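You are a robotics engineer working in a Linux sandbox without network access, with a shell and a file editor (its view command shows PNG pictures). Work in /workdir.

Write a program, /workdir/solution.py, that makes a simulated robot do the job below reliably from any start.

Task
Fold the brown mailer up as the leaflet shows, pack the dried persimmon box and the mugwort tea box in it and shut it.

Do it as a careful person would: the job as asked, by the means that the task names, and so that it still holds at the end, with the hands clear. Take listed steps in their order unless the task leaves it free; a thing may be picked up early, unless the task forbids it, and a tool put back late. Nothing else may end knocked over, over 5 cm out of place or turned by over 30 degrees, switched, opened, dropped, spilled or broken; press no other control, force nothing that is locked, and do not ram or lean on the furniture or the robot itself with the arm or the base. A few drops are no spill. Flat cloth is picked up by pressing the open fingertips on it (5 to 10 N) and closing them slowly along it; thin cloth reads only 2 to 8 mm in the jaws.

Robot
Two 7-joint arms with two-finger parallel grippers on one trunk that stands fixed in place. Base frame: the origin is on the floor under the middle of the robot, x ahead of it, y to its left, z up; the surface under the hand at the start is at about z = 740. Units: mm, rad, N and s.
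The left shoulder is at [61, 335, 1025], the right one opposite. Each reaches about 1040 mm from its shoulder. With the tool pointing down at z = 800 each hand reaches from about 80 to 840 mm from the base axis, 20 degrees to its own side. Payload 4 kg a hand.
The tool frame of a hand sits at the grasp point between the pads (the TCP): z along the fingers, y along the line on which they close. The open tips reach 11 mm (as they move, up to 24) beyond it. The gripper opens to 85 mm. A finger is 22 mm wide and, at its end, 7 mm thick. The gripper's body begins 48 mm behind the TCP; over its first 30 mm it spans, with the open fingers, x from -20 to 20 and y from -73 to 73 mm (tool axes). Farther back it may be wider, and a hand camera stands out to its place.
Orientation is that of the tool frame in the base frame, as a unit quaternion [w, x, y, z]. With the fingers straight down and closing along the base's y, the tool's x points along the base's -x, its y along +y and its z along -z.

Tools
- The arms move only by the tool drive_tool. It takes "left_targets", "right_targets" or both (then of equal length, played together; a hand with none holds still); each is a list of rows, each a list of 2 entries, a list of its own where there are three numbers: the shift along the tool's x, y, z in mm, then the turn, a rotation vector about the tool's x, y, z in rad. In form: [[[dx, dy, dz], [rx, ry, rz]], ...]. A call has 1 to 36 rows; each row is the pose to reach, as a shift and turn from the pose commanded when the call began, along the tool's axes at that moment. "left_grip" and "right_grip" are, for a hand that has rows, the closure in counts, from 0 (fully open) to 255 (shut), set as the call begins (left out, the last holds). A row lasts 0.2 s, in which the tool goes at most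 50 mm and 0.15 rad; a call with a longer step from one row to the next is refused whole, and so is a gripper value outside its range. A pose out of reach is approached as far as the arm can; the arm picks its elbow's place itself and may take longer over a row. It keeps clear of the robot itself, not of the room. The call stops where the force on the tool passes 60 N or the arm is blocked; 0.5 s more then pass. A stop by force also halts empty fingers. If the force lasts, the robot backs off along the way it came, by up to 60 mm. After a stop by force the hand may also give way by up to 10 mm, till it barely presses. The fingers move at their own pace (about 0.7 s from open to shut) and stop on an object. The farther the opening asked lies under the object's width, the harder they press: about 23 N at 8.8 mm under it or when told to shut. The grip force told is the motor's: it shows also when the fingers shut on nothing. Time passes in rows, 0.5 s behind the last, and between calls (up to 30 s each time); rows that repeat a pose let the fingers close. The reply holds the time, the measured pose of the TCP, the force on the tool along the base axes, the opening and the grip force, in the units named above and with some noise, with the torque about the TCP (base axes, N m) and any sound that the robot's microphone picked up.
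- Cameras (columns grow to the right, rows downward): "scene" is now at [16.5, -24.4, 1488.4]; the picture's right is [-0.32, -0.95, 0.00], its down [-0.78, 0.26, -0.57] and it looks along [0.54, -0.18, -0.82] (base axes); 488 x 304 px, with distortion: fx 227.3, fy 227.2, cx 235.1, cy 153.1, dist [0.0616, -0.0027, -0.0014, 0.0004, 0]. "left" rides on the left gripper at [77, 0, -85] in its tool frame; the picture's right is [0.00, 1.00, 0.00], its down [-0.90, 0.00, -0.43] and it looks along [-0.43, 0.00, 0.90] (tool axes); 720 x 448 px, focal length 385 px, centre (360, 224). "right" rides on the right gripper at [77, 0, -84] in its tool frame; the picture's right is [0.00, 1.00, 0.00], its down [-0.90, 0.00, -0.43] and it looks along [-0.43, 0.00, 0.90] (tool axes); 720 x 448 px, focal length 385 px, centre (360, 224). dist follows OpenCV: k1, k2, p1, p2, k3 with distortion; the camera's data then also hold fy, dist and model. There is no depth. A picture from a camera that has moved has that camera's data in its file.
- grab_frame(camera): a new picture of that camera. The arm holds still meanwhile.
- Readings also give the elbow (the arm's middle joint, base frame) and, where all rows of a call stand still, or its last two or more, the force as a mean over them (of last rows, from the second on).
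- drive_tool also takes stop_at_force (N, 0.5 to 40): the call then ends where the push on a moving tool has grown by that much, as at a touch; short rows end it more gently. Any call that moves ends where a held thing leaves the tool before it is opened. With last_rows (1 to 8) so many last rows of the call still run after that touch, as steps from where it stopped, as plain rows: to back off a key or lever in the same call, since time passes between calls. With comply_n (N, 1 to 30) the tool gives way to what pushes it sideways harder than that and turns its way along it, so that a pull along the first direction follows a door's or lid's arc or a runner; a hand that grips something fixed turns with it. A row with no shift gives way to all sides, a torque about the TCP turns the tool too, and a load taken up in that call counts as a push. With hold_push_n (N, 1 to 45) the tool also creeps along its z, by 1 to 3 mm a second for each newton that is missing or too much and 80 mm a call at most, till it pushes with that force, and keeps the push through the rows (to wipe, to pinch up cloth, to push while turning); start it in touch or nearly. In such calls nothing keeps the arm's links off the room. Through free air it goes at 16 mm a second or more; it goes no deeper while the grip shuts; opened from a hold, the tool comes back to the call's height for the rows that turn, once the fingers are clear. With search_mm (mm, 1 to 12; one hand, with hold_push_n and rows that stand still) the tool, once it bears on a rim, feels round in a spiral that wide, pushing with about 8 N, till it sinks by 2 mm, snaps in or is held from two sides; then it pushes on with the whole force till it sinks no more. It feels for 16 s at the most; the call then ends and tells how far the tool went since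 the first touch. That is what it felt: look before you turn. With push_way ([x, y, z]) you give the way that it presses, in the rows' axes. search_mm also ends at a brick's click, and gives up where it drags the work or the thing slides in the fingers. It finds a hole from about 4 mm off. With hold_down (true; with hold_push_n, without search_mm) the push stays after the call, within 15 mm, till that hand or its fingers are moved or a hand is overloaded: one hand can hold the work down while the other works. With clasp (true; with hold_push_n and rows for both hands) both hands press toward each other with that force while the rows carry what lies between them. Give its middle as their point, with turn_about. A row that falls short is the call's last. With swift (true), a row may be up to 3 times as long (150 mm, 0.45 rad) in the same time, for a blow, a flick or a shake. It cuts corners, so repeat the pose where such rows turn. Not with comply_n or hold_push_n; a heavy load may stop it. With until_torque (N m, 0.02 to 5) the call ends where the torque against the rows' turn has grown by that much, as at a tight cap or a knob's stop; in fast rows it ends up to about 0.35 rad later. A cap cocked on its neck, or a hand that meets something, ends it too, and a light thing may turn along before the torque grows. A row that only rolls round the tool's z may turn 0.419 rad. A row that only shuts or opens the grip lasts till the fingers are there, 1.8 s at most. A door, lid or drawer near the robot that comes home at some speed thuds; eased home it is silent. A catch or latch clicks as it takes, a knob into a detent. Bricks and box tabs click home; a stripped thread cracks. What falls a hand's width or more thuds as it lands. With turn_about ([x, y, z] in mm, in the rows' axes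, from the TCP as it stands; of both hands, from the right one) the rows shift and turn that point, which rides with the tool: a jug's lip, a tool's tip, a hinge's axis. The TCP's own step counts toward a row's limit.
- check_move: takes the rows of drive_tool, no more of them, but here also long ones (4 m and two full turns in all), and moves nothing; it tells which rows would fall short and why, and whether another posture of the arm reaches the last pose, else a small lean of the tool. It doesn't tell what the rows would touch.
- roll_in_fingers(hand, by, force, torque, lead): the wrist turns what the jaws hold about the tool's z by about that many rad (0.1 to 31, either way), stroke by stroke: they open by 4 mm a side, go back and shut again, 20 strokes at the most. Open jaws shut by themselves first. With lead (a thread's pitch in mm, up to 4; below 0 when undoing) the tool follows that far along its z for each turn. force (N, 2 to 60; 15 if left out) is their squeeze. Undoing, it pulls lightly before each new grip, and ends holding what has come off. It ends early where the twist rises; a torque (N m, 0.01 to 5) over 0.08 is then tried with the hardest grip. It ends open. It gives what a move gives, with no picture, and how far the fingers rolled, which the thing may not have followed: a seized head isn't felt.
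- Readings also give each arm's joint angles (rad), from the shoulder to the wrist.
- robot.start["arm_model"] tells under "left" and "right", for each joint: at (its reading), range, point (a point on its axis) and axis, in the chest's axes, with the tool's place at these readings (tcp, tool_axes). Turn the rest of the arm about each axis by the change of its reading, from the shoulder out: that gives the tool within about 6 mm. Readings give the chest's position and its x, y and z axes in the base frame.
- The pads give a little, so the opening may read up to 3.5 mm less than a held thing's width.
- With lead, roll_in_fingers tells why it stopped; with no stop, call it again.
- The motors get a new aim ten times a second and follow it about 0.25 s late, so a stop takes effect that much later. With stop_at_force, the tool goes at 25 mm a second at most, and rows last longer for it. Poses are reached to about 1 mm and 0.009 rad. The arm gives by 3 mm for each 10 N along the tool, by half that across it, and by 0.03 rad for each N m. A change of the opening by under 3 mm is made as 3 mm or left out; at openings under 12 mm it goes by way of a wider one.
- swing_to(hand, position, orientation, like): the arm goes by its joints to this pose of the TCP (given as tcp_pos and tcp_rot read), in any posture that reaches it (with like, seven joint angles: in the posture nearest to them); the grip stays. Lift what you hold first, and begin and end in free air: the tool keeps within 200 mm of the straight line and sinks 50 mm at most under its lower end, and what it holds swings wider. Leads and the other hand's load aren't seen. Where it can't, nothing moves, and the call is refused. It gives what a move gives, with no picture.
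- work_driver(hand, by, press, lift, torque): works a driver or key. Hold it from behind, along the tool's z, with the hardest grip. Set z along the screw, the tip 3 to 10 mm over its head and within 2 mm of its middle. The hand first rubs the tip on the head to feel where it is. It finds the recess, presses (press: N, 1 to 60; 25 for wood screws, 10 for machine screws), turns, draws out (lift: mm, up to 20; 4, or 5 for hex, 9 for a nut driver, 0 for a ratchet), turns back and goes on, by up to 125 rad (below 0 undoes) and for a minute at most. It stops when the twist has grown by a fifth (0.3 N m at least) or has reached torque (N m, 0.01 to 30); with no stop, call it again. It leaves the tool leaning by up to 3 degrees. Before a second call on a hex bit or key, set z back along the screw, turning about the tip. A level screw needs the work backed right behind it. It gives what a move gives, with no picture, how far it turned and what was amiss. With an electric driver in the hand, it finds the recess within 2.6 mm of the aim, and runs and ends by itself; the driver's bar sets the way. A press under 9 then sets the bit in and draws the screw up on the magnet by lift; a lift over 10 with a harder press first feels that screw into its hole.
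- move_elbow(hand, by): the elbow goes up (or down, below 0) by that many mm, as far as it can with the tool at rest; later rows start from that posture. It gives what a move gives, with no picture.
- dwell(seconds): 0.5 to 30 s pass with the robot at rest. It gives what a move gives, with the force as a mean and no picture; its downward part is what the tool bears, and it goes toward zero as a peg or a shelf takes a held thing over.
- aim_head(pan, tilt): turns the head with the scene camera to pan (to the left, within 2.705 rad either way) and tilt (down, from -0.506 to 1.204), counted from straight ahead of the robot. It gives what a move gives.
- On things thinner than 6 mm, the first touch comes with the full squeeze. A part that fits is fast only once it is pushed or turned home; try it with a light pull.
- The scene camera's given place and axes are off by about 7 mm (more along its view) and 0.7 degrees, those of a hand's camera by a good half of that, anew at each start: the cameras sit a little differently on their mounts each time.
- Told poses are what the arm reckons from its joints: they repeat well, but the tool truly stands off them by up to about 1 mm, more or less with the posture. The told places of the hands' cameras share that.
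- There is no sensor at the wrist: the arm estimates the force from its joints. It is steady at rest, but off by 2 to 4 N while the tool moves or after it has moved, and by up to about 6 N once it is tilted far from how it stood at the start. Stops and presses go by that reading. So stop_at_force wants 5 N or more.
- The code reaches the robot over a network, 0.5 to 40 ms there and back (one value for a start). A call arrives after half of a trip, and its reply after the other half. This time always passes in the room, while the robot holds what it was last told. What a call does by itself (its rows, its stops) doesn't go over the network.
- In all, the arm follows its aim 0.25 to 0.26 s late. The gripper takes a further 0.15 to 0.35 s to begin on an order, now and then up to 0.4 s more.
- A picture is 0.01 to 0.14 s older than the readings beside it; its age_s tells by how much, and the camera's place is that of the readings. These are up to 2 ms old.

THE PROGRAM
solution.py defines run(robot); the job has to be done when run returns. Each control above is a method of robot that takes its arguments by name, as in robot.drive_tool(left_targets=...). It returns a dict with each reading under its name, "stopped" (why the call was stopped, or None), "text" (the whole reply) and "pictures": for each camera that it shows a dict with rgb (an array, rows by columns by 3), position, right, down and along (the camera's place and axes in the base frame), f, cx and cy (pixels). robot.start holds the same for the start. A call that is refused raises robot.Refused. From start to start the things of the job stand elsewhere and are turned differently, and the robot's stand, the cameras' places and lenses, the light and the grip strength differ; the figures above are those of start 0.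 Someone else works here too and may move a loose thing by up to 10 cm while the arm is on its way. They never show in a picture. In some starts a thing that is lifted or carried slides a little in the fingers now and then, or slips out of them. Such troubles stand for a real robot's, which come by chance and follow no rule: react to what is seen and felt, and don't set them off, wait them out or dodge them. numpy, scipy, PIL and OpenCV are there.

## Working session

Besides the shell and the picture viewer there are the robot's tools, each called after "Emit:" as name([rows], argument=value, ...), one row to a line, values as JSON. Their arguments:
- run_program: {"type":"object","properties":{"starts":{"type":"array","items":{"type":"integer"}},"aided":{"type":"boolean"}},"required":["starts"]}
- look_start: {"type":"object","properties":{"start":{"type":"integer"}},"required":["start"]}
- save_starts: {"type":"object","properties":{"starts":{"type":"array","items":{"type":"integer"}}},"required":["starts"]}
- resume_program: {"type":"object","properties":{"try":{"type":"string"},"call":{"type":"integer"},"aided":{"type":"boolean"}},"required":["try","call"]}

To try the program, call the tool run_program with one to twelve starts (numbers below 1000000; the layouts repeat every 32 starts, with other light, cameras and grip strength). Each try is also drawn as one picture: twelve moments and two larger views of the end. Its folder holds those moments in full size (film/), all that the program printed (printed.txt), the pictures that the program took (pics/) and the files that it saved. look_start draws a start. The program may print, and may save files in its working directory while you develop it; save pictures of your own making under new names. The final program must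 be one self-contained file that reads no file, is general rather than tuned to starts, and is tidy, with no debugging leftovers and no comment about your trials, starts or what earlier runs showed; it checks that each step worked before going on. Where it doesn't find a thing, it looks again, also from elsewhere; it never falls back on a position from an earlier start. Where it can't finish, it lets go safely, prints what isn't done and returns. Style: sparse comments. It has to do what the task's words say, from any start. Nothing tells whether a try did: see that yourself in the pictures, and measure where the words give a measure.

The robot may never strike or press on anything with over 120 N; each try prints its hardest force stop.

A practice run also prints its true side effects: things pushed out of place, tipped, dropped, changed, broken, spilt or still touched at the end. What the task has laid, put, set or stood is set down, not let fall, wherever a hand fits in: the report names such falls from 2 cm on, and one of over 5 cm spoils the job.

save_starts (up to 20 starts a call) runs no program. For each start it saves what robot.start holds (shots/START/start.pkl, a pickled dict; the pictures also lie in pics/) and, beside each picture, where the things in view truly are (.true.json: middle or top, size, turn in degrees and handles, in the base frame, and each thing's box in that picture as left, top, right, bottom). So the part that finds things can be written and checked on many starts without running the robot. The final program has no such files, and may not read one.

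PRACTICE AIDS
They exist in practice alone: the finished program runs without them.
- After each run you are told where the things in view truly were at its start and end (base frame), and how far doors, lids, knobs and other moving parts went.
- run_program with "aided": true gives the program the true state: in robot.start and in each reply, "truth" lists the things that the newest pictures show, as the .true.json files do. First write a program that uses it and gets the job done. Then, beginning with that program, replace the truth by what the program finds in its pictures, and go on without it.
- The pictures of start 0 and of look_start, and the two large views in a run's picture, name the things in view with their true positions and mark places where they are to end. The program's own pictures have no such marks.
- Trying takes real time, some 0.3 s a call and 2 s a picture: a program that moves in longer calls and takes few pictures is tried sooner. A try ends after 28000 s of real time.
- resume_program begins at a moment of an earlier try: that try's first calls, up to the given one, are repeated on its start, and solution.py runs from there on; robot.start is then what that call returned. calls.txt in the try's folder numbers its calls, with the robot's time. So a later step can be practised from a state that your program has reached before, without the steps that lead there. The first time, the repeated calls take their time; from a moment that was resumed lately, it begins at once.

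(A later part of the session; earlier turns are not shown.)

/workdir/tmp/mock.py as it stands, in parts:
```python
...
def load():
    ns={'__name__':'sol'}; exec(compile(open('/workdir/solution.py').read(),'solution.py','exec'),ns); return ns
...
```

```bash
cd /workdir && ls && cat src/a_core.py src/b_model.py
```

```text
dev
lg.sh
lq.sh
mk.sh
pics
run1.py
run2.py
runs
shots
solution.py
src
start0
tmp
"""Folds a roll-end mailer from its flat blank, packs two small boxes in it and shuts it."""
import cv2
import numpy as np
from scipy.spatial.transform import Rotation

LEFT, RIGHT = 1, -1
HAND = {LEFT: 'left', RIGHT: 'right'}


class Failed(Exception):
    pass


# ---------------------------------------------------------------- geometry

def vec(*a):
    return np.array(a, float)


def unit(v):
    return np.asarray(v, float) / np.linalg.norm(v)


def sin(deg):
    return np.sin(np.radians(deg))


def cos(deg):
    return np.cos(np.radians(deg))


def turn(x=0.0, y=0.0, z=0.0):
    """Rotation matrix of a rotation vector given in degrees."""
    return Rotation.from_rotvec([x, y, z], degrees=True).as_matrix()


def rotvec(R):
    return Rotation.from_matrix(R).as_rotvec()


DOWN = np.diag([-1.0, 1.0, -1.0])


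def attitude(side, roll=0.0, tilt=0.0, lean=0.0):
    """Tool down with its camera toward the robot, rolled, then pointed inward by tilt and ahead by lean."""
    return turn(x=-side * tilt) @ turn(y=-lean) @ turn(z=side * roll) @ DOWN


def attitude_angles(side, R):
    """Inverse of attitude, with the roll in the range that the wrist can pass through."""
    x, y, z = Rotation.from_matrix(R @ DOWN).as_euler('XYZ', degrees=True)
    return vec((side * z + 50) % 360 - 50, -side * x, -y)


def tip_reach(opening):
    """How far the fingertips stand beyond the TCP."""
    return np.sqrt(57.5 ** 2 - (opening / 2 - 5.7) ** 2) - 33


def counts(opening):
    return int(np.clip(round(255 * (1 - opening / 85.2)), 0, 255))


class Frame:
    """A place on the table: x toward the lid, y to the left, z up from the table top."""

    def __init__(self, x, y, yaw, z=740.0):
        self.origin, self.yaw, self.R = vec(x, y, z), yaw, turn(z=yaw)

    def point(self, p):
        return self.origin + np.asarray(p, float) @ self.R.T

    def local(self, p):
        return (np.asarray(p, float) - self.origin) @ self.R

    def pose(self, p, R, tool_point=(0, 0, 0)):
        """The TCP pose that brings a point of the tool to p."""
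        return self.point(p - R @ np.asarray(tool_point, float)), self.R @ R

    def tip(self, p, R, opening=0.0):
        return self.pose(vec(*p), R, (0, 0, tip_reach(opening)))

    def low_tip(self, p, R):
        """Like tip for shut fingers, but the height is that of their lowest corner."""
        return self.tip(vec(*p) + [0, 0, 11 * abs(R[2, 0]) + 7.5 * abs(R[2, 1])], R)


# ---------------------------------------------------------------- motion

class Arms:
    """Drives both hands through absolute poses and keeps track of what was commanded."""

    def __init__(self, robot):
        self.robot, self.reply = robot, robot.start
        self.goal = {side: self.pose(side) for side in HAND}

    def read(self, side, name):
        return np.array(self.reply[f'{HAND[side]}_{name}'], float)

    def pose(self, side):
        w, x, y, z = self.read(side, 'tcp_rot')
        return self.read(side, 'tcp_pos'), Rotation.from_quat([x, y, z, w]).as_matrix()

    def lag(self, side):
        """How far something holds the hand off its commanded place."""
        return self.pose(side)[0] - self.goal[side][0]

    @staticmethod
    def between(side, a, b):
        (p0, R0), (p1, R1) = a, b
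        change = rotvec(R0.T @ R1)
        if np.linalg.norm(change) < 0.7:
            return (lambda t: (p0 + t * (p1 - p0), R0 @ Rotation.from_rotvec(t * change).as_matrix()),
                    np.linalg.norm(change))
        a0, a1 = attitude_angles(side, R0), attitude_angles(side, R1)
        at = lambda t: (p0 + t * (p1 - p0), attitude(side, *(a0 + t * (a1 - a0))))
        steps = [np.linalg.norm(rotvec(at(t)[1].T @ at(t + 0.1)[1])) for t in np.arange(10) / 10]
        return at, 10 * max(steps)

    def rows(self, ways, step):
        ways = {side: [self.goal[side], *way] for side, way in ways.items()}
        rows = {side: [] for side in ways}
        for i in range(1, max(map(len, ways.values()))):
            legs = {s: (w[min(i - 1, len(w) - 1)], w[min(i, len(w) - 1)]) for s, w in ways.items()}
            paths = {s: self.between(s, *leg) for s, leg in legs.items()}
            n = max(max(np.linalg.norm(b[0] - a[0]) / step, paths[s][1] / 0.14) for s, (a, b) in legs.items())
            n = max(1, int(np.ceil(n - 1e-6)))
            for side, (at, _) in paths.items():
                rows[side] += [at(k / n) for k in range(1, n + 1)]
        return rows

    def move(self, ways, step=45.0, opening=None, rest=0, **options):
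        """Plays a list of poses for each hand in ways; step is the most mm for a row."""
        rows = {side: r + r[-1:] * rest for side, r in self.rows(ways, step).items()}
        for first in range(0, len(next(iter(rows.values()))), 36):
            call = dict(options)
            for side, all_rows in rows.items():
                p0, R0 = self.goal[side]
                part = all_rows[first:first + 36]
                call[f'{HAND[side]}_targets'] = [[((p - p0) @ R0).tolist(), rotvec(R0.T @ R).tolist()]
                                                 for p, R in part]
                if opening and side in opening and first == 0:
                    call[f'{HAND[side]}_grip'] = counts(opening[side])
            self.reply = self.robot.drive_tool(**call)
            short = 'out of reach' in self.reply['text'] or 'short by' in self.reply['text']
            for side, all_rows in rows.items():
                cut = short or self.reply['stopped']
                self.goal[side] = self.pose(side) if cut else all_rows[first:first + 36][-1]
            if short:
                raise Failed('a pose is out of reach')
            if self.reply['stopped']:
                if 'stop_at_force' in options:
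                    return False
                raise Failed(f"a move was stopped ({self.reply['stopped']})")
        return True

    def go(self, side, *way, opening=None, **options):
        return self.move({side: way}, opening=None if opening is None else {side: opening}, **options)

    def grip(self, side, opening):
        self.go(side, self.goal[side], opening=opening)

    def shifted(self, side, by):
        p, R = self.goal[side]
        return p + by, R

    def backed(self, side, mm):
        p, R = self.goal[side]
        return p - mm * R[:, 2], R

    def wait(self, seconds):
        self.reply = self.robot.dwell(seconds=seconds)


# ---------------------------------------------------------------- the blank

CARD = 2.6
MID = CARD / 2
FLOOR_X, FLOOR_Y, EAR_Y, WING_Y = 59.0, 98.3, 95.0, 87.0
LID_X, TUCK_X, TOP_Y, INNER_Y, EDGE_Y = 122.4, 237.0, 161.3, 168.2, 230.3


def oblong(x0, x1, y0, y1):
    return [(x0, y0), (x1, y0), (x1, y1), (x0, y1)]


def panels():
    """Name: parent, a point on its crease, the crease's axis and its outline, all as the blank lies flat."""
    out = {
        'floor': (None, None, None, oblong(-FLOOR_X, FLOOR_X, -FLOOR_Y, FLOOR_Y)),
        'front': ('floor', (-FLOOR_X, 0), (0, 1, 0), oblong(-121.5, -FLOOR_X, -EAR_Y, EAR_Y)),
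        'back': ('floor', (FLOOR_X, 0), (0, -1, 0), oblong(FLOOR_X, LID_X, -EAR_Y, EAR_Y)),
        'lid': ('back', (LID_X, 0), (0, -1, 0), oblong(LID_X, TUCK_X, -WING_Y, WING_Y)),
        'tuck': ('lid', (TUCK_X, 0), (0, -1, 0), [(TUCK_X, -82.5), (272, -82.5), (287, -76), (293.5, -61),
                                                  (293.5, 61), (287, 76), (272, 82.5), (TUCK_X, 82.5)]),
    }
    ear = [(61.5, EAR_Y), (120, EAR_Y), (118, 126), (107, 147.5), (61.5, 147.5)]
    wing = [(124.4, WING_Y), (229, WING_Y), (211, 141.5), (173, 141.5), (152, 128), (137, 115), (127, 100)]
    for s in HAND:
        for name, parent, y, outline in (
                ('front ear', 'front', EAR_Y, [(-x, y) for x, y in ear[::-1]]),
                ('back ear', 'back', EAR_Y, ear),
                ('wing', 'lid', WING_Y, wing),
                ('outer', 'floor', FLOOR_Y, oblong(-FLOOR_X, FLOOR_X, FLOOR_Y, TOP_Y)),
                ('top', ('outer', s), TOP_Y, oblong(-56, 56, TOP_Y, INNER_Y)),
                ('inner', ('top', s), INNER_Y, [(-56, INNER_Y), (56, INNER_Y), (53, EDGE_Y), (-53, EDGE_Y)])):
            out[name, s] = (parent, (0, s * y), (s, 0, 0), [(a, s * b) for a, b in outline][::s])
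    return out


PANELS = panels()


def placed(name, angles):
    """Rotation and shift that take a panel from the flat blank to where these fold angles put it."""
    parent, point, axis, _ = PANELS[name]
    if parent is None:
        return np.eye(3), np.zeros(3)
    R0, t0 = placed(parent, angles)
    R, p = turn(*(vec(*axis) * angles.get(name, 0.0))), vec(*point, MID)
    return R0 @ R, R0 @ (p - R @ p) + t0


def carried(name, angles, p, R=np.eye(3)):
    """A point and an attitude that ride on a panel."""
    Rp, t = placed(name, angles)
    return Rp @ vec(*p) + t, Rp @ R
```

```bash
cd /workdir && cat src/m_job.py && cat dev/hooks.py && cat mk.sh lg.sh lq.sh && cat run1.py && echo ------- && cat run2.py
```

```text
# ---------------------------------------------------------------- the job

class Job:
    def __init__(self, robot):
        self.arms = Arms(robot)
        self.box = None

    def locate(self):
        self.box = true_frame(self.arms.reply)

    def press(self, side, x, y, R, give=15.0):
        """Holds the card down with shut fingertips; the arm's give makes the force."""
        self.arms.go(side, self.box.low_tip((x, y, 10), R))
        self.arms.go(side, self.box.low_tip((x, y, CARD - give), R), step=7)

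    def let_go(self, side, up=35.0):
        self.arms.go(side, self.arms.shifted(side, (0, 0, up)), step=12)

    def square_up(self, goal):
        arms = self.arms
        attitudes = {LEFT: attitude(LEFT, 20), RIGHT: attitude(RIGHT, 180)}

        def tips(box, z):
            return {s: [(box.point((30, s * 195, z + tip_reach(0))), R)] for s, R in attitudes.items()}

        self.locate()
        arms.move(tips(self.box, 60), opening={LEFT: 0, RIGHT: 0})
        for _ in range(4):
            box = self.box
            if np.linalg.norm(box.origin - goal.origin) < 5 and abs(box.yaw - goal.yaw) < 2:
                return
            arms.move(tips(box, 9))
            arms.move(tips(box, -3), step=6)
            far = max(np.linalg.norm(a[0][0] - b[0][0]) for a, b in zip(tips(box, 0).values(), tips(goal, 0).values()))
            n = int(far // 25) + 1
            stops = [Frame(*(box.origin + t * (goal.origin - box.origin))[:2], box.yaw + t * (goal.yaw - box.yaw))
                     for t in np.linspace(0, 1 + 3 / far, n + 1)[1:]]
            arms.move({s: [tips(f, -3)[s][0] for f in stops] for s in HAND}, step=13)
            arms.move(tips(goal, 20), step=12)
            self.locate()

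    def peel(self, side, R, x, crease, radius, angle):
        """Lifts a flat flap by friction: the finger's back pushes on its free edge and follows it round."""
        def at(a, r, z=0.0):
            return self.box.low_tip((x, side * (crease + r * cos(a) + 7.5), z + r * sin(a)), R)

        self.arms.go(side, at(0, radius + 9, 8))
        self.arms.go(side, at(0, radius + 8, -1.5), at(0, radius - 7, -1.0), step=4)
        self.arms.go(side, *(at(a, radius - 7, 0.5) for a in np.linspace(0, angle, int(angle / 5) + 1)[1:]))
        self.arms.go(side, at(angle, radius + 8, 2), step=8)

    def raise_back(self):
        arms, box = self.arms, self.box
        peeling, holding = attitude(RIGHT, 180, lean=10), attitude(LEFT, 20, lean=22)
        arms.move({LEFT: [box.low_tip((192, 45, 50), holding)], RIGHT: [box.low_tip((188, -160, 50), peeling)]})
        self.press(LEFT, 192, 45, holding)
        self.peel(RIGHT, peeling, 188, WING_Y, 54.5, 75)
        self.let_go(LEFT)

        def wing(back, lid, fold, twist=0.0, depth=0.0):
            angles = {'back': back, 'lid': lid, ('wing', RIGHT): fold}
            R = turn(y=twist) @ attitude(RIGHT, 180, tilt=90)
            return box.tip(*carried(('wing', RIGHT), angles, (190, -123 + depth, MID), R), CARD)

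        def through(*knots):
            return [wing(*(vec(*a) + t * (vec(*b) - a))) for a, b in zip(knots, knots[1:]) for t in np.arange(1, 7) / 6]

        holding = attitude(LEFT, 0, lean=44)
        arms.move({LEFT: [box.low_tip((-35, 10, 40), holding)],
                   RIGHT: [box.tip((190, -165, 75), attitude(RIGHT, 180, tilt=30)), wing(0, 0, 33, depth=-35)]},
                  opening={RIGHT: 24})
        self.press(LEFT, -35, 10, holding, 12)
        arms.go(RIGHT, wing(0, 0, 33), step=12)
        arms.grip(RIGHT, 0)
        most = (138, -12, -12, 14)
        arms.go(RIGHT, *through((0, 0, 33, 0), (30, 0, 15, 0), (65, -3, 0, 4), (100, -8, -8, 10), most))
        arms.wait(7)
        arms.go(RIGHT, *through(most, (108, -6, -6, 6), (78, 0, 4, 0)))
        arms.grip(RIGHT, 30)
        arms.go(RIGHT, arms.backed(RIGHT, 60), step=20)
        self.let_go(LEFT)

    def raise_front(self):
        arms, box = self.arms, self.box
        holding, R = attitude(LEFT, 0, tilt=25), attitude(RIGHT, 180, lean=40)

        def nose(x, z):
            return box.pose(vec(x, -22, z), R, (11, 0, tip_reach(0)))

        def under(a):
            overlap = 32 - a / 4
            return nose(-FLOOR_X - 62.5 * cos(a) + overlap * cos(50), 62.5 * sin(a) - overlap * sin(50))

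        def behind(a, r=43.0):
            return nose(-FLOOR_X - r * cos(a) - MID * sin(a), MID + r * sin(a) - MID * cos(a))

        arms.move({LEFT: [box.low_tip((15, 55, 50), holding)],
                   RIGHT: [box.tip((0, -200, 130), attitude(RIGHT, 180, tilt=35)), box.tip((-100, -70, 100), attitude(RIGHT, 180, lean=10)), nose(-128, 10)]}, opening={RIGHT: 0})
        self.press(LEFT, 15, 55, holding)
        arms.go(RIGHT, nose(-128, -33), nose(-101, -33), step=20)
        arms.go(RIGHT, *(under(a) for a in range(0, 50, 7)), *(behind(a) for a in range(58, 143, 7)))
        arms.wait(7)
        arms.go(RIGHT, *(behind(a) for a in (120, 100, 80)), nose(-105, 60), step=15)

    def fold_ears(self, side):
        arms, box = self.arms, self.box
        R = attitude(side, 180, tilt=55)
        for end in (-1, 1):
            def at(inward, out):
                return box.tip((end * (65 - inward), side * (EAR_Y + out + 4.3), 32), R)

            def sweep(a):
                r = np.interp(a, (90, 150), (44, 42))
                if a <= 90:
                    return at(r * sin(a) - MID * cos(a) - 11, r * cos(a) + MID * sin(a))
                r = np.interp(a, (90, 150), (22, 43))
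                return at(r * sin(a) - MID * cos(a) + 11, r * cos(a) + MID * sin(a))

            arms.go(side, at(-22, 75))
            arms.go(side, at(-22, 42), step=20)
            arms.go(side, *(sweep(a) for a in range(0, 151, 10)))
            arms.wait(4)
            arms.go(side, at(34, -15), at(34, 75), step=20)

    def hold_floor(self, side):
        R = attitude(side, 270, tilt=15)
        self.arms.go(side, self.box.low_tip((-3, side * 170, 110), attitude(side, 240, tilt=30)),
                     self.box.low_tip((-3, side * 70, 85), R), self.box.low_tip((-3, side * 55, 40), R), opening=0)
        self.press(side, -3, side * 55, R)

    def hold_ears(self, side):
        """Stands the front and back walls up by drawing two ears together and pressing them on the floor."""
        arms, R = self.arms, attitude(side, 270)

        def at(z, opening):
            return self.box.tip((0, side * 100, z), R, opening)

        arms.go(side, self.box.tip((-3, side * 70, 90), attitude(side, 270, 10)), at(90, 0))
        arms.go(side, at(78, 66), opening=66, rest=3)
        arms.go(side, at(61, 66), step=5)
        arms.go(side, at(55, 46), opening=46, step=3, rest=1)
        arms.go(side, at(43, 28), opening=28, step=3, rest=1)

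    def crease_side(self, side):
        """Stands the outer wall up, then breaks the first of the two creases at its top by a push close to it."""
        arms, box = self.arms, self.box

        def tip(y, z, tilt):
            return box.tip((0, side * y, z), attitude(side, 180, tilt))

        def about(a, r, tilt=55.0):
            return tip(FLOOR_Y + r * cos(a), r * sin(a), tilt)

        def sweep(a):
            return about(a, np.interp(a, (0, 20, 50), (128, 120, 114)), np.interp(a, (12, 45), (28, 55)))

        arms.go(side, tip(243, 40, 20), tip(240, 7, 28), tip(227, 7, 28), step=15)
        arms.go(side, *(sweep(a) for a in np.arange(8, 105, 4)))
        arms.go(side, *(about(a, 116) for a in (90, 75, 60, 45)), about(33, 82))
        arms.go(side, *(about(a, 82) for a in range(40, 93, 4)))
        for k in ((88, 81, 55), (82, 77, 55), (77, 71, 52), (74, 65, 50)):
            arms.go(side, tip(*k), step=3)
        arms.go(side, tip(80, 78, 55), about(85, 84), about(65, 84), about(45, 84), about(35, 125, 45), step=20)

    def roll_side(self, side):
        arms, box = self.arms, self.box

        def tip(y, z):
            return box.tip((0, side * y, z), attitude(side))

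        def pad(y, z, opening, tilt=0.0):
            return box.pose(vec(0, side * y, z), attitude(side, tilt=tilt),
                            (0, -side * opening / 2, tip_reach(opening)))

        arms.go(side, box.tip((0, side * 240, 100), attitude(side, 120, 10)), tip(225, 92))
        arms.go(side, pad(160, 90, 66, 10), opening=66, rest=2)
        arms.go(side, pad(118, 86, 66, 10), pad(98, 85, 66, 10), pad(78, 78, 66, 10), step=8)
        arms.go(side, pad(60, 65, 66, 5), pad(50, 52, 66), step=8)
        for y, z in ((53, 38), (60, 24), (65, 13), (70, 9), (75, 9), (78, 9), (81, 9), (84, 9)):
            arms.go(side, pad(y, z, 101 - y), opening=101 - y, step=5, rest=1)
        arms.go(side, pad(90, 10, 9.5), opening=0, step=2, rest=3)
        if arms.read(side, 'opening') > 13:
            raise Failed('the inner wall does not go home')
        arms.go(side, pad(90, 10, 9.5), opening=30, rest=2)
        arms.go(side, tip(95, 80), step=25)
        arms.go(side, tip(93, 80), opening=0, rest=2)
        arms.go(side, tip(92, 70), tip(92, 52), step=4, rest=1)

# ---- dev hooks
import json
def things(o):
    t=o['truth']
    if isinstance(t,dict): t=t.get('things',t)
    return {x['name'].replace('brown mailer ',''):x for x in t}
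def ang(o):
    if 'truth' not in o: return ''
    T=things(o); m=T.get('brown mailer')
    return ' '.join(f"{''.join(w[0] for w in n.split())}={t['now']:.{DEC}f}" for n,t in sorted(T.items()) if 'now' in t and abs(t['now'])>0.9)+(f" M{m['centre']} {m['yaw']+90} {m['tilt']}".replace('.0','') if m else '')
def true_frame(o):
    T=things(o); m=T['brown mailer']; A=[(0,0)]; B=[m['centre'][:2]]
    flat=lambda *n:all(k in T and abs(T[k]['now'])<3 for k in n)
    for n,p in(('front wall',(-59,0)),('back wall',(59,0)),('left outer wall',(0,98.3)),('right outer wall',(0,-98.3))):
        if n in T: A.append(p); B.append(T[n]['pivot'][:2])
    for n,s in(('left',1),('right',-1)):
        if flat(n+' outer wall',n+' wall top'):
            A.append((0,161.3*s)); B.append(T[n+' wall top']['pivot'][:2])
            if n+' inner wall' in T: A.append((0,168.2*s)); B.append(T[n+' inner wall']['pivot'][:2])
    A=np.array(A,float); B=np.array(B,float)
    if len(A)<3: return Frame(m['centre'][0],m['centre'][1],m['yaw']+90)
    a=(A-A.mean(0))@[1,1j]; c=(B-B.mean(0))@[1,1j]; z=(c*a.conj()).sum(); z/=abs(z)
    t=B.mean(0)@[1,1j]-z*(A.mean(0)@[1,1j]); return Frame(t.real,t.imag,np.degrees(np.angle(z)))
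class Logged:
    def __init__(s,r): s.r=r; s.start=r.start; s.Refused=r.Refused; s.n=0; s.job=None; s.f=open('log.txt','w'); s.g=open('goals.txt','w'); s.n=BASE; s.pend=None
    def note(s):
        j=s.job
        if j: s.g.write(json.dumps([s.n,{k:[p.tolist(),R.tolist()] for k,(p,R) in j.arms.goal.items()},[*j.box.origin[:2],j.box.yaw] if j.box else None])+'\n'); s.g.flush()
    def __getattr__(s,name):
        fn=getattr(s.r,name)
        def call(**k):
            import sys
            s.note()
            o=fn(**k); s.n+=1; fr=sys._getframe(1)
            while fr and (fr.f_code.co_name in('move','go','grip','wait','<lambda>')): fr=fr.f_back
            t=f"{s.n} {fr.f_code.co_name[:12]}:{fr.f_lineno} t{o.get('time')}"
            for sd,h in HAND.items():
                if h+'_tcp_pos' not in o or (name=='drive_tool' and h+'_targets' not in k) or name in('grab_frame','check_move'): continue
                w,x,y,z=o[h+'_tcp_rot']; R=Rotation.from_quat([x,y,z,w]).as_matrix(); p=np.array(o[h+'_tcp_pos'])+R[:,2]*tip_reach(max(0,min(85,o[h+'_opening'])))
                F=getattr(s.job,'box',None); p=F.local(p) if F else p
                t+=f" {h[0].upper()}{p.round(1).tolist()} F{np.round(o[h+'_ft_force']).astype(int).tolist()} o{o[h+'_opening']:.0f}/{o[h+'_grip_force']:.0f}".replace(', ',' ')
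            note=' / '.join(l for l in o.get('text','').split('\n') if l and not l.startswith(('time','left_','right_','chest','head')) and 'joints allow' not in l)
            s.f.write(t+' '+ang(o)+' '+note[:260]+' ## '+str(o.get('left_joint angles'))+str(o.get('right_joint angles'))+'\n'); s.f.flush()
            return o
        return call

BASE=0; STATE=None; DEC=0
def begin(robot):
    robot=Logged(robot); j=Job(robot); robot.job=j
    if STATE:
        j.arms.goal={int(k):(np.array(p),np.array(R)) for k,(p,R) in STATE[1].items()}
        if STATE[2]: j.box=Frame(*STATE[2])
    return robot,j
#!/bin/bash
# mk.sh [TRY CALL] < run.py
cd /workdir; cat src/[a-z]_*.py dev/hooks.py > solution.py
if [ -n "$1" ]; then echo "BASE=$2" >> solution.py; g=$(ls runs/$1*/goals.txt 2>/dev/null); [ -n "$g" ] && echo "STATE=json.loads('''$(grep "^\[$2," $g | tail -1)''')" >> solution.py; fi
cat >> solution.py
#!/bin/bash
# lg.sh [from [to]] : log of the newest run, without joints
d=$(ls -d /workdir/runs/* | tail -1); [ -n "$D" ] && d=$(ls -d /workdir/runs/$D*)
f=$(find $d -name log.txt); sed 's/ ##.*//' $f | awk -v a=${1:-0} -v b=${2:-9999} '$1>=a && $1<=b' | cut -c1-${W:-200}
#!/bin/bash
W=260 ./lg.sh "$@" | grep -v taken | sed -E "s/ (${X:-[lr][bf]e})=[^ ]*//g; s/ l=-1 / /"
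def run(robot):
    robot=Logged(robot); j=Job(robot); robot.job=j
    j.locate(); j.raise_back(); j.locate(); j.raise_front(); j.locate()
    j.arms.go(RIGHT, j.box.tip((-95,-70,95),attitude(RIGHT,180,tilt=10,lean=10)), j.box.tip((-87,-180,70),attitude(RIGHT,180,tilt=50)))
    j.fold_ears(RIGHT); j.let_go(LEFT); j.arms.go(LEFT,j.box.tip((0,70,90),attitude(LEFT,0,tilt=25)),j.box.tip((-40,200,100),attitude(LEFT,60,tilt=25)),j.box.tip((-80,200,70),attitude(LEFT,180,tilt=50)))
    j.locate(); j.hold_floor(RIGHT); j.fold_ears(LEFT); j.locate()
    j.roll_side(LEFT)
-------
def run(robot):
    robot,j=begin(robot); j.locate(); arms,box=j.arms,j.box; side=RIGHT
    try:
        j.crease_side(side); j.roll_side(side); j.let_go(RIGHT,50); j.let_go(LEFT,50); robot.grab_frame(camera='scene')
    except Failed as e: print(e)
    robot.note()
```

```bash
cd /workdir && ls runs | tail -8 && ls runs/034_start4 runs/034_start4/film runs/034_start4/pics && D=034 ./lg.sh 120 160 && cat tmp/g.py | head -80
```

```text
027_start4
028_start4
029_start4
030_start4
031_start4
032_start4
033_start4
034_start4
runs/034_start4:
calls.txt
film
film.png
goals.txt
log.txt
pics
printed.txt
solution.py

runs/034_start4/film:
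00_246s.png
01_259s.png
02_259s.png
03_273s.png
04_273s.png
05_290s.png
06_290s.png
07_307s.png
08_307s.png
09_314s.png
10_314s.png
11_314s.png

runs/034_start4/pics:
203_scene.json
203_scene.png
127 crease_side:386 t261.4 R[-0.7 -231.0 6.9] F[-3 -6 3] o0/15 bw=89 fw=91 lfe=90 liw=86 low=90 lwt=94 l=-2 rfe=83 riw=19 rwt=2 M[513, -27, 741] 3 0 
128 crease_side:387 t267.7 R[-1.2 -71.3 111.0] F[-4 -3 2] o0/15 lfe=90 liw=86 low=90 lwt=94 l=-2 rbe=89 rfe=89 riw=35 rlw=2 row=85 rwt=10 M[513, -28, 741] 3 0 
129 crease_side:388 t269.2 R[-0.6 -167.8 45.1] F[-3 -1 1] o0/15 lfe=90 liw=86 low=90 lwt=94 l=-2 rbe=85 rfe=85 riw=20 rlw=2 row=40 rwt=3 M[513, -28, 741] 3 0 
130 crease_side:389 t273.3 R[-0.8 -96.0 81.9] F[-3 -5 1] o0/15 lfe=90 liw=86 low=90 lwt=94 l=-2 rbe=90 rfe=90 riw=20 rlw=2 row=90 rwt=4 M[514, -28, 741] 3 0 
131 crease_side:391 t274.4 R[-1.0 -91.4 79.9] F[-4 -7 3] o0/11 lfe=90 liw=86 low=90 lwt=94 l=-2 rbe=90 rfe=90 riw=27 rlw=2 row=90 rwt=11 M[514, -28, 741] 3 0 
132 crease_side:391 t275.6 R[-0.8 -87.6 78.3] F[-4 -11 7] o0/15 lfe=90 liw=86 low=90 lwt=94 l=-1 rbe=90 rfe=90 riw=32 rlw=2 row=90 rwt=25 M[514, -28, 741] 3 0 
133 crease_side:391 t276.7 R[-0.5 -81.6 73.8] F[-4 -12 11] o0/15 lfe=90 liw=86 low=90 lwt=94 l=-1 rbe=90 rfe=90 riw=26 rlw=2 row=90 rwt=58 M[514, -28, 741] 3 0 
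134 crease_side:391 t277.8 R[-0.4 -74.0 67.6] F[-3 -3 7] o0/15 lfe=90 liw=86 low=90 lwt=94 l=-1 rbe=89 rfe=89 riw=25 rlw=2 row=87 rwt=90 M[514, -28, 741] 3 0 
135 crease_side:392 t280.5 R[-1.0 -201.7 71.2] F[-3 -4 0] o0/15 bw=89 fw=90 lfe=90 liw=86 low=90 lwt=94 l=-1 riw=20 rlw=2 row=50 rwt=47 M[514, -28, 741] 3 0 
136 roll_side:404 t286.0 R[-1.1 -226.4 90.4] F[0 -1 1] o0/14 bw=89 fw=90 lfe=90 liw=86 low=90 lwt=94 l=-1 riw=20 rlw=2 row=50 rwt=47 M[514, -28, 741] 3 0 
137 roll_side:405 t287.4 R[-0.8 -193.1 83.8] F[-1 -2 1] o66/0 bw=89 fw=90 lfe=90 liw=86 low=90 lwt=94 l=-1 riw=20 rlw=2 row=50 rwt=47 M[514, -28, 741] 3 0 
138 roll_side:406 t290.3 R[-0.8 -111.3 71.3] F[-1 -2 2] o66/0 lfe=90 liw=86 low=90 lwt=94 l=-1 rbe=88 rfe=89 riw=24 rlw=2 row=78 rwt=64 M[514, -28, 741] 3 0 
139 roll_side:407 t291.8 R[-0.6 -83.2 52.5] F[-1 -2 1] o66/0 fw=90 lfe=90 liw=86 low=90 lwt=94 rbe=90 rfe=90 riw=29 rlw=2 row=90 rwt=80 M[514, -28, 741] 3 0 
140 roll_side:409 t293.1 R[-0.7 -77.7 37.8] F[2 -2 3] o49/0 fw=90 lfe=90 liw=86 low=90 lwt=94 rbe=89 rfe=89 riw=36 rlw=2 row=88 rwt=91 M[514, -28, 741] 3 0 
141 roll_side:409 t294.5 R[-1.1 -81.2 23.8] F[0 1 3] o41/1 bw=89 fw=90 lfe=90 liw=86 low=90 lwt=94 rbe=90 rfe=90 riw=45 row=89 rwt=98 M[514, -28, 741] 3 0 
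142 roll_side:409 t295.8 R[-1.3 -83.5 13.0] F[0 -1 4] o36/0 bw=89 fw=90 lfe=90 liw=86 low=90 lwt=94 rbe=90 rfe=90 riw=56 row=89 rwt=98 M[514, -28, 741] 3 0 
143 roll_side:409 t297.2 R[-0.7 -85.4 9.2] F[0 0 3] o32/1 bw=89 fw=90 lfe=90 liw=86 low=90 lwt=94 rbe=90 rfe=90 riw=61 row=89 rwt=98 M[514, -28, 741] 3 0 
144 roll_side:409 t298.7 R[-1.0 -86.2 8.4] F[1 3 1] o28/4 bw=89 fw=90 lfe=90 liw=86 low=90 lwt=94 rbe=90 rfe=90 riw=66 row=89 rwt=96 M[514, -28, 742] 3 0 
145 roll_side:409 t299.6 R[-0.9 -86.9 8.6] F[1 4 0] o26/5 bw=89 fw=90 lfe=90 liw=86 low=90 lwt=94 rbe=90 rfe=90 riw=73 row=89 rwt=91 M[514, -28, 742] 3 0 
146 roll_side:409 t301.0 R[-0.9 -88.6 8.7] F[1 4 1] o23/6 bw=89 fw=90 lfe=90 liw=86 low=90 lwt=94 rbe=90 rfe=90 riw=82 row=89 rwt=84 M[514, -28, 741] 3 0 
147 roll_side:409 t302.4 R[-1.0 -89.9 9.2] F[0 4 2] o20/7 bw=89 fw=90 lfe=90 liw=86 low=90 lwt=94 rbe=90 rfe=90 riw=90 row=89 rwt=79 M[514, -28, 741] 3 0 
148 roll_side:410 t304.0 R[-0.8 -95.8 9.6] F[0 0 3] o9/21 fw=90 lfe=90 liw=86 low=90 lwt=94 rbe=90 rfe=90 riw=109 rlw=2 row=90 rwt=72 M[514, -29, 741] 3 0 
149 roll_side:413 t305.5 R[-0.9 -95.9 9.7] F[0 -1 2] o30/0 fw=90 lfe=90 liw=86 low=90 lwt=94 rbe=90 rfe=90 riw=100 rlw=2 row=90 rwt=79 M[514, -29, 741] 3 0 
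150 roll_side:414 t306.6 R[-0.9 -96.4 80.1] F[2 -1 1] o30/0 lfe=90 liw=86 low=90 lwt=94 l=-1 rbe=90 rfe=90 riw=100 rlw=2 row=90 rwt=79 M[514, -29, 741] 3 0 
151 roll_side:415 t308.5 R[-1.3 -94.1 79.6] F[0 -1 0] o0/15 lfe=90 liw=86 low=90 lwt=94 l=-1 rbe=90 rfe=90 riw=100 rlw=2 row=90 rwt=80 M[514, -29, 741] 3 0 
152 roll_side:416 t310.9 R[-0.8 -91.3 65.3] F[-6 -3 24] o0/15 lfe=90 liw=86 low=90 lwt=94 l=-1 rbe=90 rfe=90 riw=86 rlw=2 row=90 rwt=94 M[515, -29, 741] 3 0 heard: click, click
153 let_go:246 t312.4 R[-0.9 -93.6 102.1] F[1 0 0] o0/16 lfe=90 liw=86 low=90 lwt=94 l=-1 rbe=90 rfe=90 riw=86 rlw=2 row=90 rwt=93 M[515, -29, 741] 3 0 
154 let_go:246 t314.1 L[0.0 94.4 97.6] F[0 1 0] o0/15 lfe=90 liw=86 low=90 lwt=93 l=-1 rbe=90 rfe=90 riw=86 rlw=2 row=90 rwt=93 M[513, -27, 741] 3 0 
155 run:476 tNone lfe=90 liw=86 low=90 lwt=93 l=-1 rbe=90 rfe=90 riw=86 rlw=2 row=90 rwt=93 M[513, -27, 741] 3 0 taken
exec(open('/workdir/tmp/geom.py').read())
def at(P,R,loc): return np.array(P,float)-R@np.array(loc,float),R
def way(az,el): return V(cosd(az)*cosd(el),sind(az)*cosd(el),-sind(el))
UP=V(0,0,1)
def track(h,poses,O,q=None):
    out=[]
    for p,R in poses:
        if q is None: q,ok=ARMS[h].best(p+O,R,SEED[h]); e=0 if ok else 9
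        else: q,e=ARMS[h].ik(p+O,R,q)
        m=ARMS[h].margin(q); out.append(f"{'FAIL ' if e>1 else ''}{m.min():.2f}@{m.argmin()+1} {q}")
    return out
def low(P,R,w=0):
    T=tip_len(w); c=min(([sx*11,sy*(w/2+7.5),T] for sx in(1,-1) for sy in(1,-1)),key=lambda c:(R@c)[2])
    p=np.array(P,float)-R@V(0,0,T); p[2]=P[2]-(R@c)[2]; return p,R
def mind(pose,w,As,skip=()):
    c=sorted(sum((clear(pose,w,A,40,skip=skip) for A in As),[])); return c[0] if c else (40,'','')
```

View /workdir/runs/034_start4/film/11_314s.png

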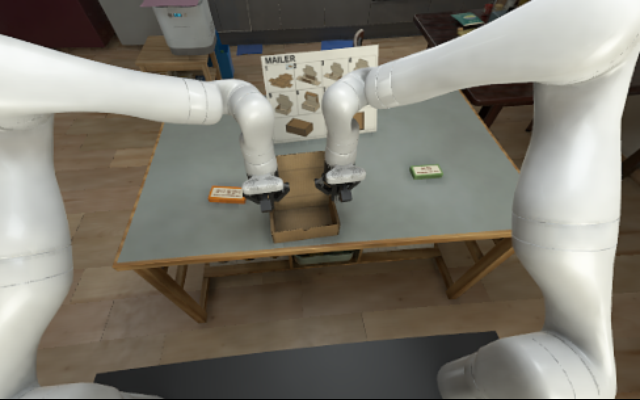

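```bash
cd /workdir && cat tmp/geom.py && python3 -c "
import json
d=json.load(open('shots/4/pics/000_scene.true.json'))
T=d if isinstance(d,list) else d.get('things',d)
for t in T:
    if 'mailer ' not in t['name'] or t['name'] in ('brown mailer lid','brown mailer tuck flap','brown mailer left lid wing'): print(t)
"
```

```text
"""Offline clearance checker, box frame (X to the lid, Y left, z from the table)."""
import numpy as np, cv2, functools
from scipy.spatial import cKDTree
exec(open('/workdir/src/core0.py').read()); exec(open('/workdir/src/kin0.py').read())
np.set_printoptions(precision=2,suppress=True,linewidth=160)
def rect(x0,x1,y0,y1): return [(x0,y0),(x1,y0),(x1,y1),(x0,y1)]
PAN={'floor':(None,None,None,rect(-59,59,-98.3,98.3)),
 'fw':('floor',(-59,0),(0,1,0),rect(-121.5,-59,-95,95)),
 'bw':('floor',(59,0),(0,-1,0),rect(59,122.4,-95,95)),
 'lid':('bw',(122.4,0),(0,-1,0),rect(122.4,237,-87,87)),
 'tf':('lid',(237,0),(0,-1,0),[(237,-82.5),(272,-82.5),(287,-76),(293.5,-61),(293.5,61),(287,76),(272,82.5),(237,82.5)])}
for n,s in(('l',1),('r',-1)):
    m=lambda P:[(x,y*s) for x,y in P][::s]
    ear=[(61.5,95),(120,95),(118,126),(107,147.5),(61.5,147.5)]
    PAN[n+'be']=('bw',(0,95*s),(s,0,0),m(ear)); PAN[n+'fe']=('fw',(0,95*s),(s,0,0),m([(-x,y) for x,y in ear][::-1]))
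    PAN[n+'lw']=('lid',(0,87*s),(s,0,0),m([(124.4,87),(229,87),(211,141.5),(173,141.5),(152,128),(137,115),(127,100)]))
    PAN[n+'ow']=('floor',(0,98.3*s),(s,0,0),m(rect(-59,59,98.3,161.3)))
    PAN[n+'wt']=(n+'ow',(0,161.3*s),(s,0,0),m(rect(-56,56,161.3,168.2)))
    PAN[n+'iw']=(n+'wt',(0,168.2*s),(s,0,0),m([(-56,168.2),(56,168.2),(53,231),(-53,231)]))
def frames(A):
    T={}
    for n,(par,p,ax,poly) in PAN.items():
        if par is None: T[n]=(np.eye(3),np.zeros(3)); continue
        R=rv(np.array(ax)*np.radians(A.get(n,0))); p=V(*p,1.3); R0,t0=T[par]; T[n]=(R0@R,R0@(p-R@p)+t0)
    return T
def where(A,n,p): R,t=frames(A)[n]; return R@np.array(p,float)+t
def sdf(P,R,t,poly):
    Q=(P-t)@R; a=np.array(poly,float); e=np.roll(a,-1,0)-a; d=Q[:,None,:2]-a
    h=np.clip((d*e).sum(-1)/(e*e).sum(-1),0,1); dist=np.linalg.norm(d-h[...,None]*e,axis=-1).min(1)
    ins=((e[:,0]*d[...,1]-e[:,1]*d[...,0])>=0).all(1); dist[ins]*=-1; dz=np.abs(Q[:,2]-1.3)-1.3
    return np.hypot(np.maximum(dist,0),np.maximum(dz,0))+np.minimum(np.maximum(dist,dz),0)
def boxpts(c,h,R=np.eye(3),st=3):
    g=[np.linspace(-x,x,max(2,int(np.ceil(2*x/st))+1)) for x in h]; P=np.stack(np.meshgrid(*g,indexing='ij'),-1).reshape(-1,3)
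    P=P[(np.abs(P)>=np.array(h)-1e-6).any(1)]; return P@R.T+c
def bar(a,b,r,hx,st=4):
    a,b=V(0,*a),V(0,*b); z=unit(b-a); return boxpts((a+b)/2,(hx,r,np.linalg.norm(b-a)/2+r*0.6),np.column_stack([[1,0,0],np.cross(z,[1,0,0]),z]),st)
def cyl(r,z0,z1,st=8):
    a=np.linspace(0,2*np.pi,int(2*np.pi*r/st),endpoint=False); return np.array([(r*np.cos(t),r*np.sin(t),z) for z in np.arange(z0,z1-1,-st) for t in a])
@functools.lru_cache(None)
def hand(w):
    T=tip_len(w); y=w/2; out={}
    kn=V(y+25.5,T-51); drv=V(30.6,-83.3); D=np.linalg.norm(kn-drv); r0,r1=32.1,50.0
    a=(r0*r0-r1*r1+D*D)/(2*D); u=(kn-drv)/D; el=drv+a*u+np.sqrt(max(0,r0*r0-a*a))*V(u[1],-u[0])
    for s,n in((1,'+'),(-1,'-')):
        M=V(1,s,1)
        out['pad'+n]=boxpts(V(0,y+3.6,T-18.75),(11,3.6,18.75),st=2.5)*M
        out['back'+n]=np.vstack([boxpts(V(0,y+10,T-24),(7.5,3.5,16)),bar((y+7.5,T-44.5),kn,5.5,13.5)])*M
        out['link'+n]=np.vstack([bar(kn,el,5.5,13.5),bar(el,drv,6,7),bar((y+7.5,T-44.5),(13.2,-77),6,13.5),bar(((y+20.7)/2,(T-121.5)/2),(13.2,-77),6,19.5)])*M
    out['palm']=np.vstack([boxpts(V(0,0,-60),(15,25,12),st=5),boxpts(V(0,0,-86),(15,42,14),st=5)])
    out['base']=cyl(38,-100,-150,6); out['block']=boxpts(V(-45,0,-104),(12,21,22),st=5)
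    out['cam']=np.vstack([boxpts(V(82,0,-97),(12,13,12),rv([0,-0.44,0]),4),boxpts(V(55,0,-110),(20,8,5),rv([0,-0.44,0]),5)])
    out['wrist']=np.vstack([cyl(46,-150,-340,12),boxpts(V(55,0,-172),(17,47,22),st=10)])
    return out
def world(pose,w): return {k:v@pose[1].T+pose[0] for k,v in hand(round(w)).items()}
def clear(pose,w,A,lim=8,table=True,skip=()):
    T=frames(A); W=world(pose,w); out=[]
    for k,P in W.items():
        if table and P[:,2].min()<lim: out.append((P[:,2].min(),k,'table'))
        lo,hi=P.min(0)-lim,P.max(0)+lim
        for n,(R,t) in T.items():
            if n!='floor' and abs(R[2,2]-1)<1e-9 and abs(t[2])<1e-9: continue
            C=np.c_[PAN[n][3],np.full(len(PAN[n][3]),1.3)]@R.T+t
            if (C.min(0)>hi).any() or (C.max(0)<lo).any(): continue
            d=sdf(P,R,t,PAN[n][3]).min()
            if d<lim: out.append((d,k,n))
    return sorted(o for o in out if not any(o[1].startswith(a) and (b=='*' or o[2]==b) for a,b in skip))
def show(c): return ' '.join(f'{k}/{n}:{d:.0f}' for d,k,n in c)
def apart(p1,w1,p2,w2):
    a=np.vstack(list(world(p1,w1).values()))[::3]; b=np.vstack(list(world(p2,w2).values()))[::3]; return cKDTree(a).query(b)[0].min()
ARMS={h:Arm(ARM_MODEL[h]) for h in HANDS}
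def draw(scenes,fn='/workdir/tmp/a.png',views=((0,0),(90,0),(0,90)),s=0.9,half=230):
    rows=[]
    for A,hands in scenes:
        row=[]
        for az,el in views:
            f=V(cosd(az)*cosd(el),sind(az)*cosd(el),-sind(el)); r=V(sind(az),-cosd(az),0); u=np.cross(r,f); c=V(20,0,120 if el<60 else 0)
            H=int(2*half*s*(0.75 if el<60 else 0.75)); im=np.full((H,int(2*half*s),3),255,np.uint8)
            px=lambda P:np.c_[(P-c)@r*s+half*s,H/2-(P-c)@u*s].round().astype(np.int32)
            for n,(R,t) in frames(A).items():
                C=np.c_[PAN[n][3],np.full(len(PAN[n][3]),1.3)]@R.T+t; cv2.polylines(im,[px(C)],True,(0,100,200),1,cv2.LINE_AA)
            for i,(pose,w) in enumerate(hands):
                for k,P in world(pose,w).items():
                    q=px(P); cv2.polylines(im,[cv2.convexHull(q)],True,[(180,0,0),(0,130,0)][i],1,cv2.LINE_AA)
            row.append(im)
        rows.append(np.hstack(row))
    cv2.imwrite(fn,np.vstack(rows))
{'name': 'brown mailer', 'centre': [569.0, -169.0, 741.0], 'size': [196.0, 118.0, 3.0], 'yaw': -45.0, 'tilt': 0, 'foot_top_z': [740.0, 743.0], 'box': [238, 137, 287, 179]}
{'name': 'dried persimmon box', 'centre': [643.0, 215.0, 750.0], 'size': [120.0, 55.0, 20.0], 'yaw': -99.0, 'tilt': 0, 'foot_top_z': [740.0, 760.0], 'box': [158, 141, 181, 155]}
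{'name': 'mugwort tea box', 'centre': [680.0, -475.0, 749.0], 'size': [100.0, 50.0, 18.0], 'yaw': -90.0, 'tilt': 0, 'foot_top_z': [740.0, 758.0], 'box': [312, 125, 338, 137]}
{'name': 'brown mailer left lid wing', 'centre': [618.0, 37.0, 741.0], 'handles': [[610.0, 62.0, 741.0]], 'moves': 'turns', 'axis': [0.71, 0.71, 0.0], 'pivot': [633.0, 19.0, 741.0], 'now': 0.0, 'shut_open': [90.0, 0.0], 'box': [211, 152, 225, 157]}
```

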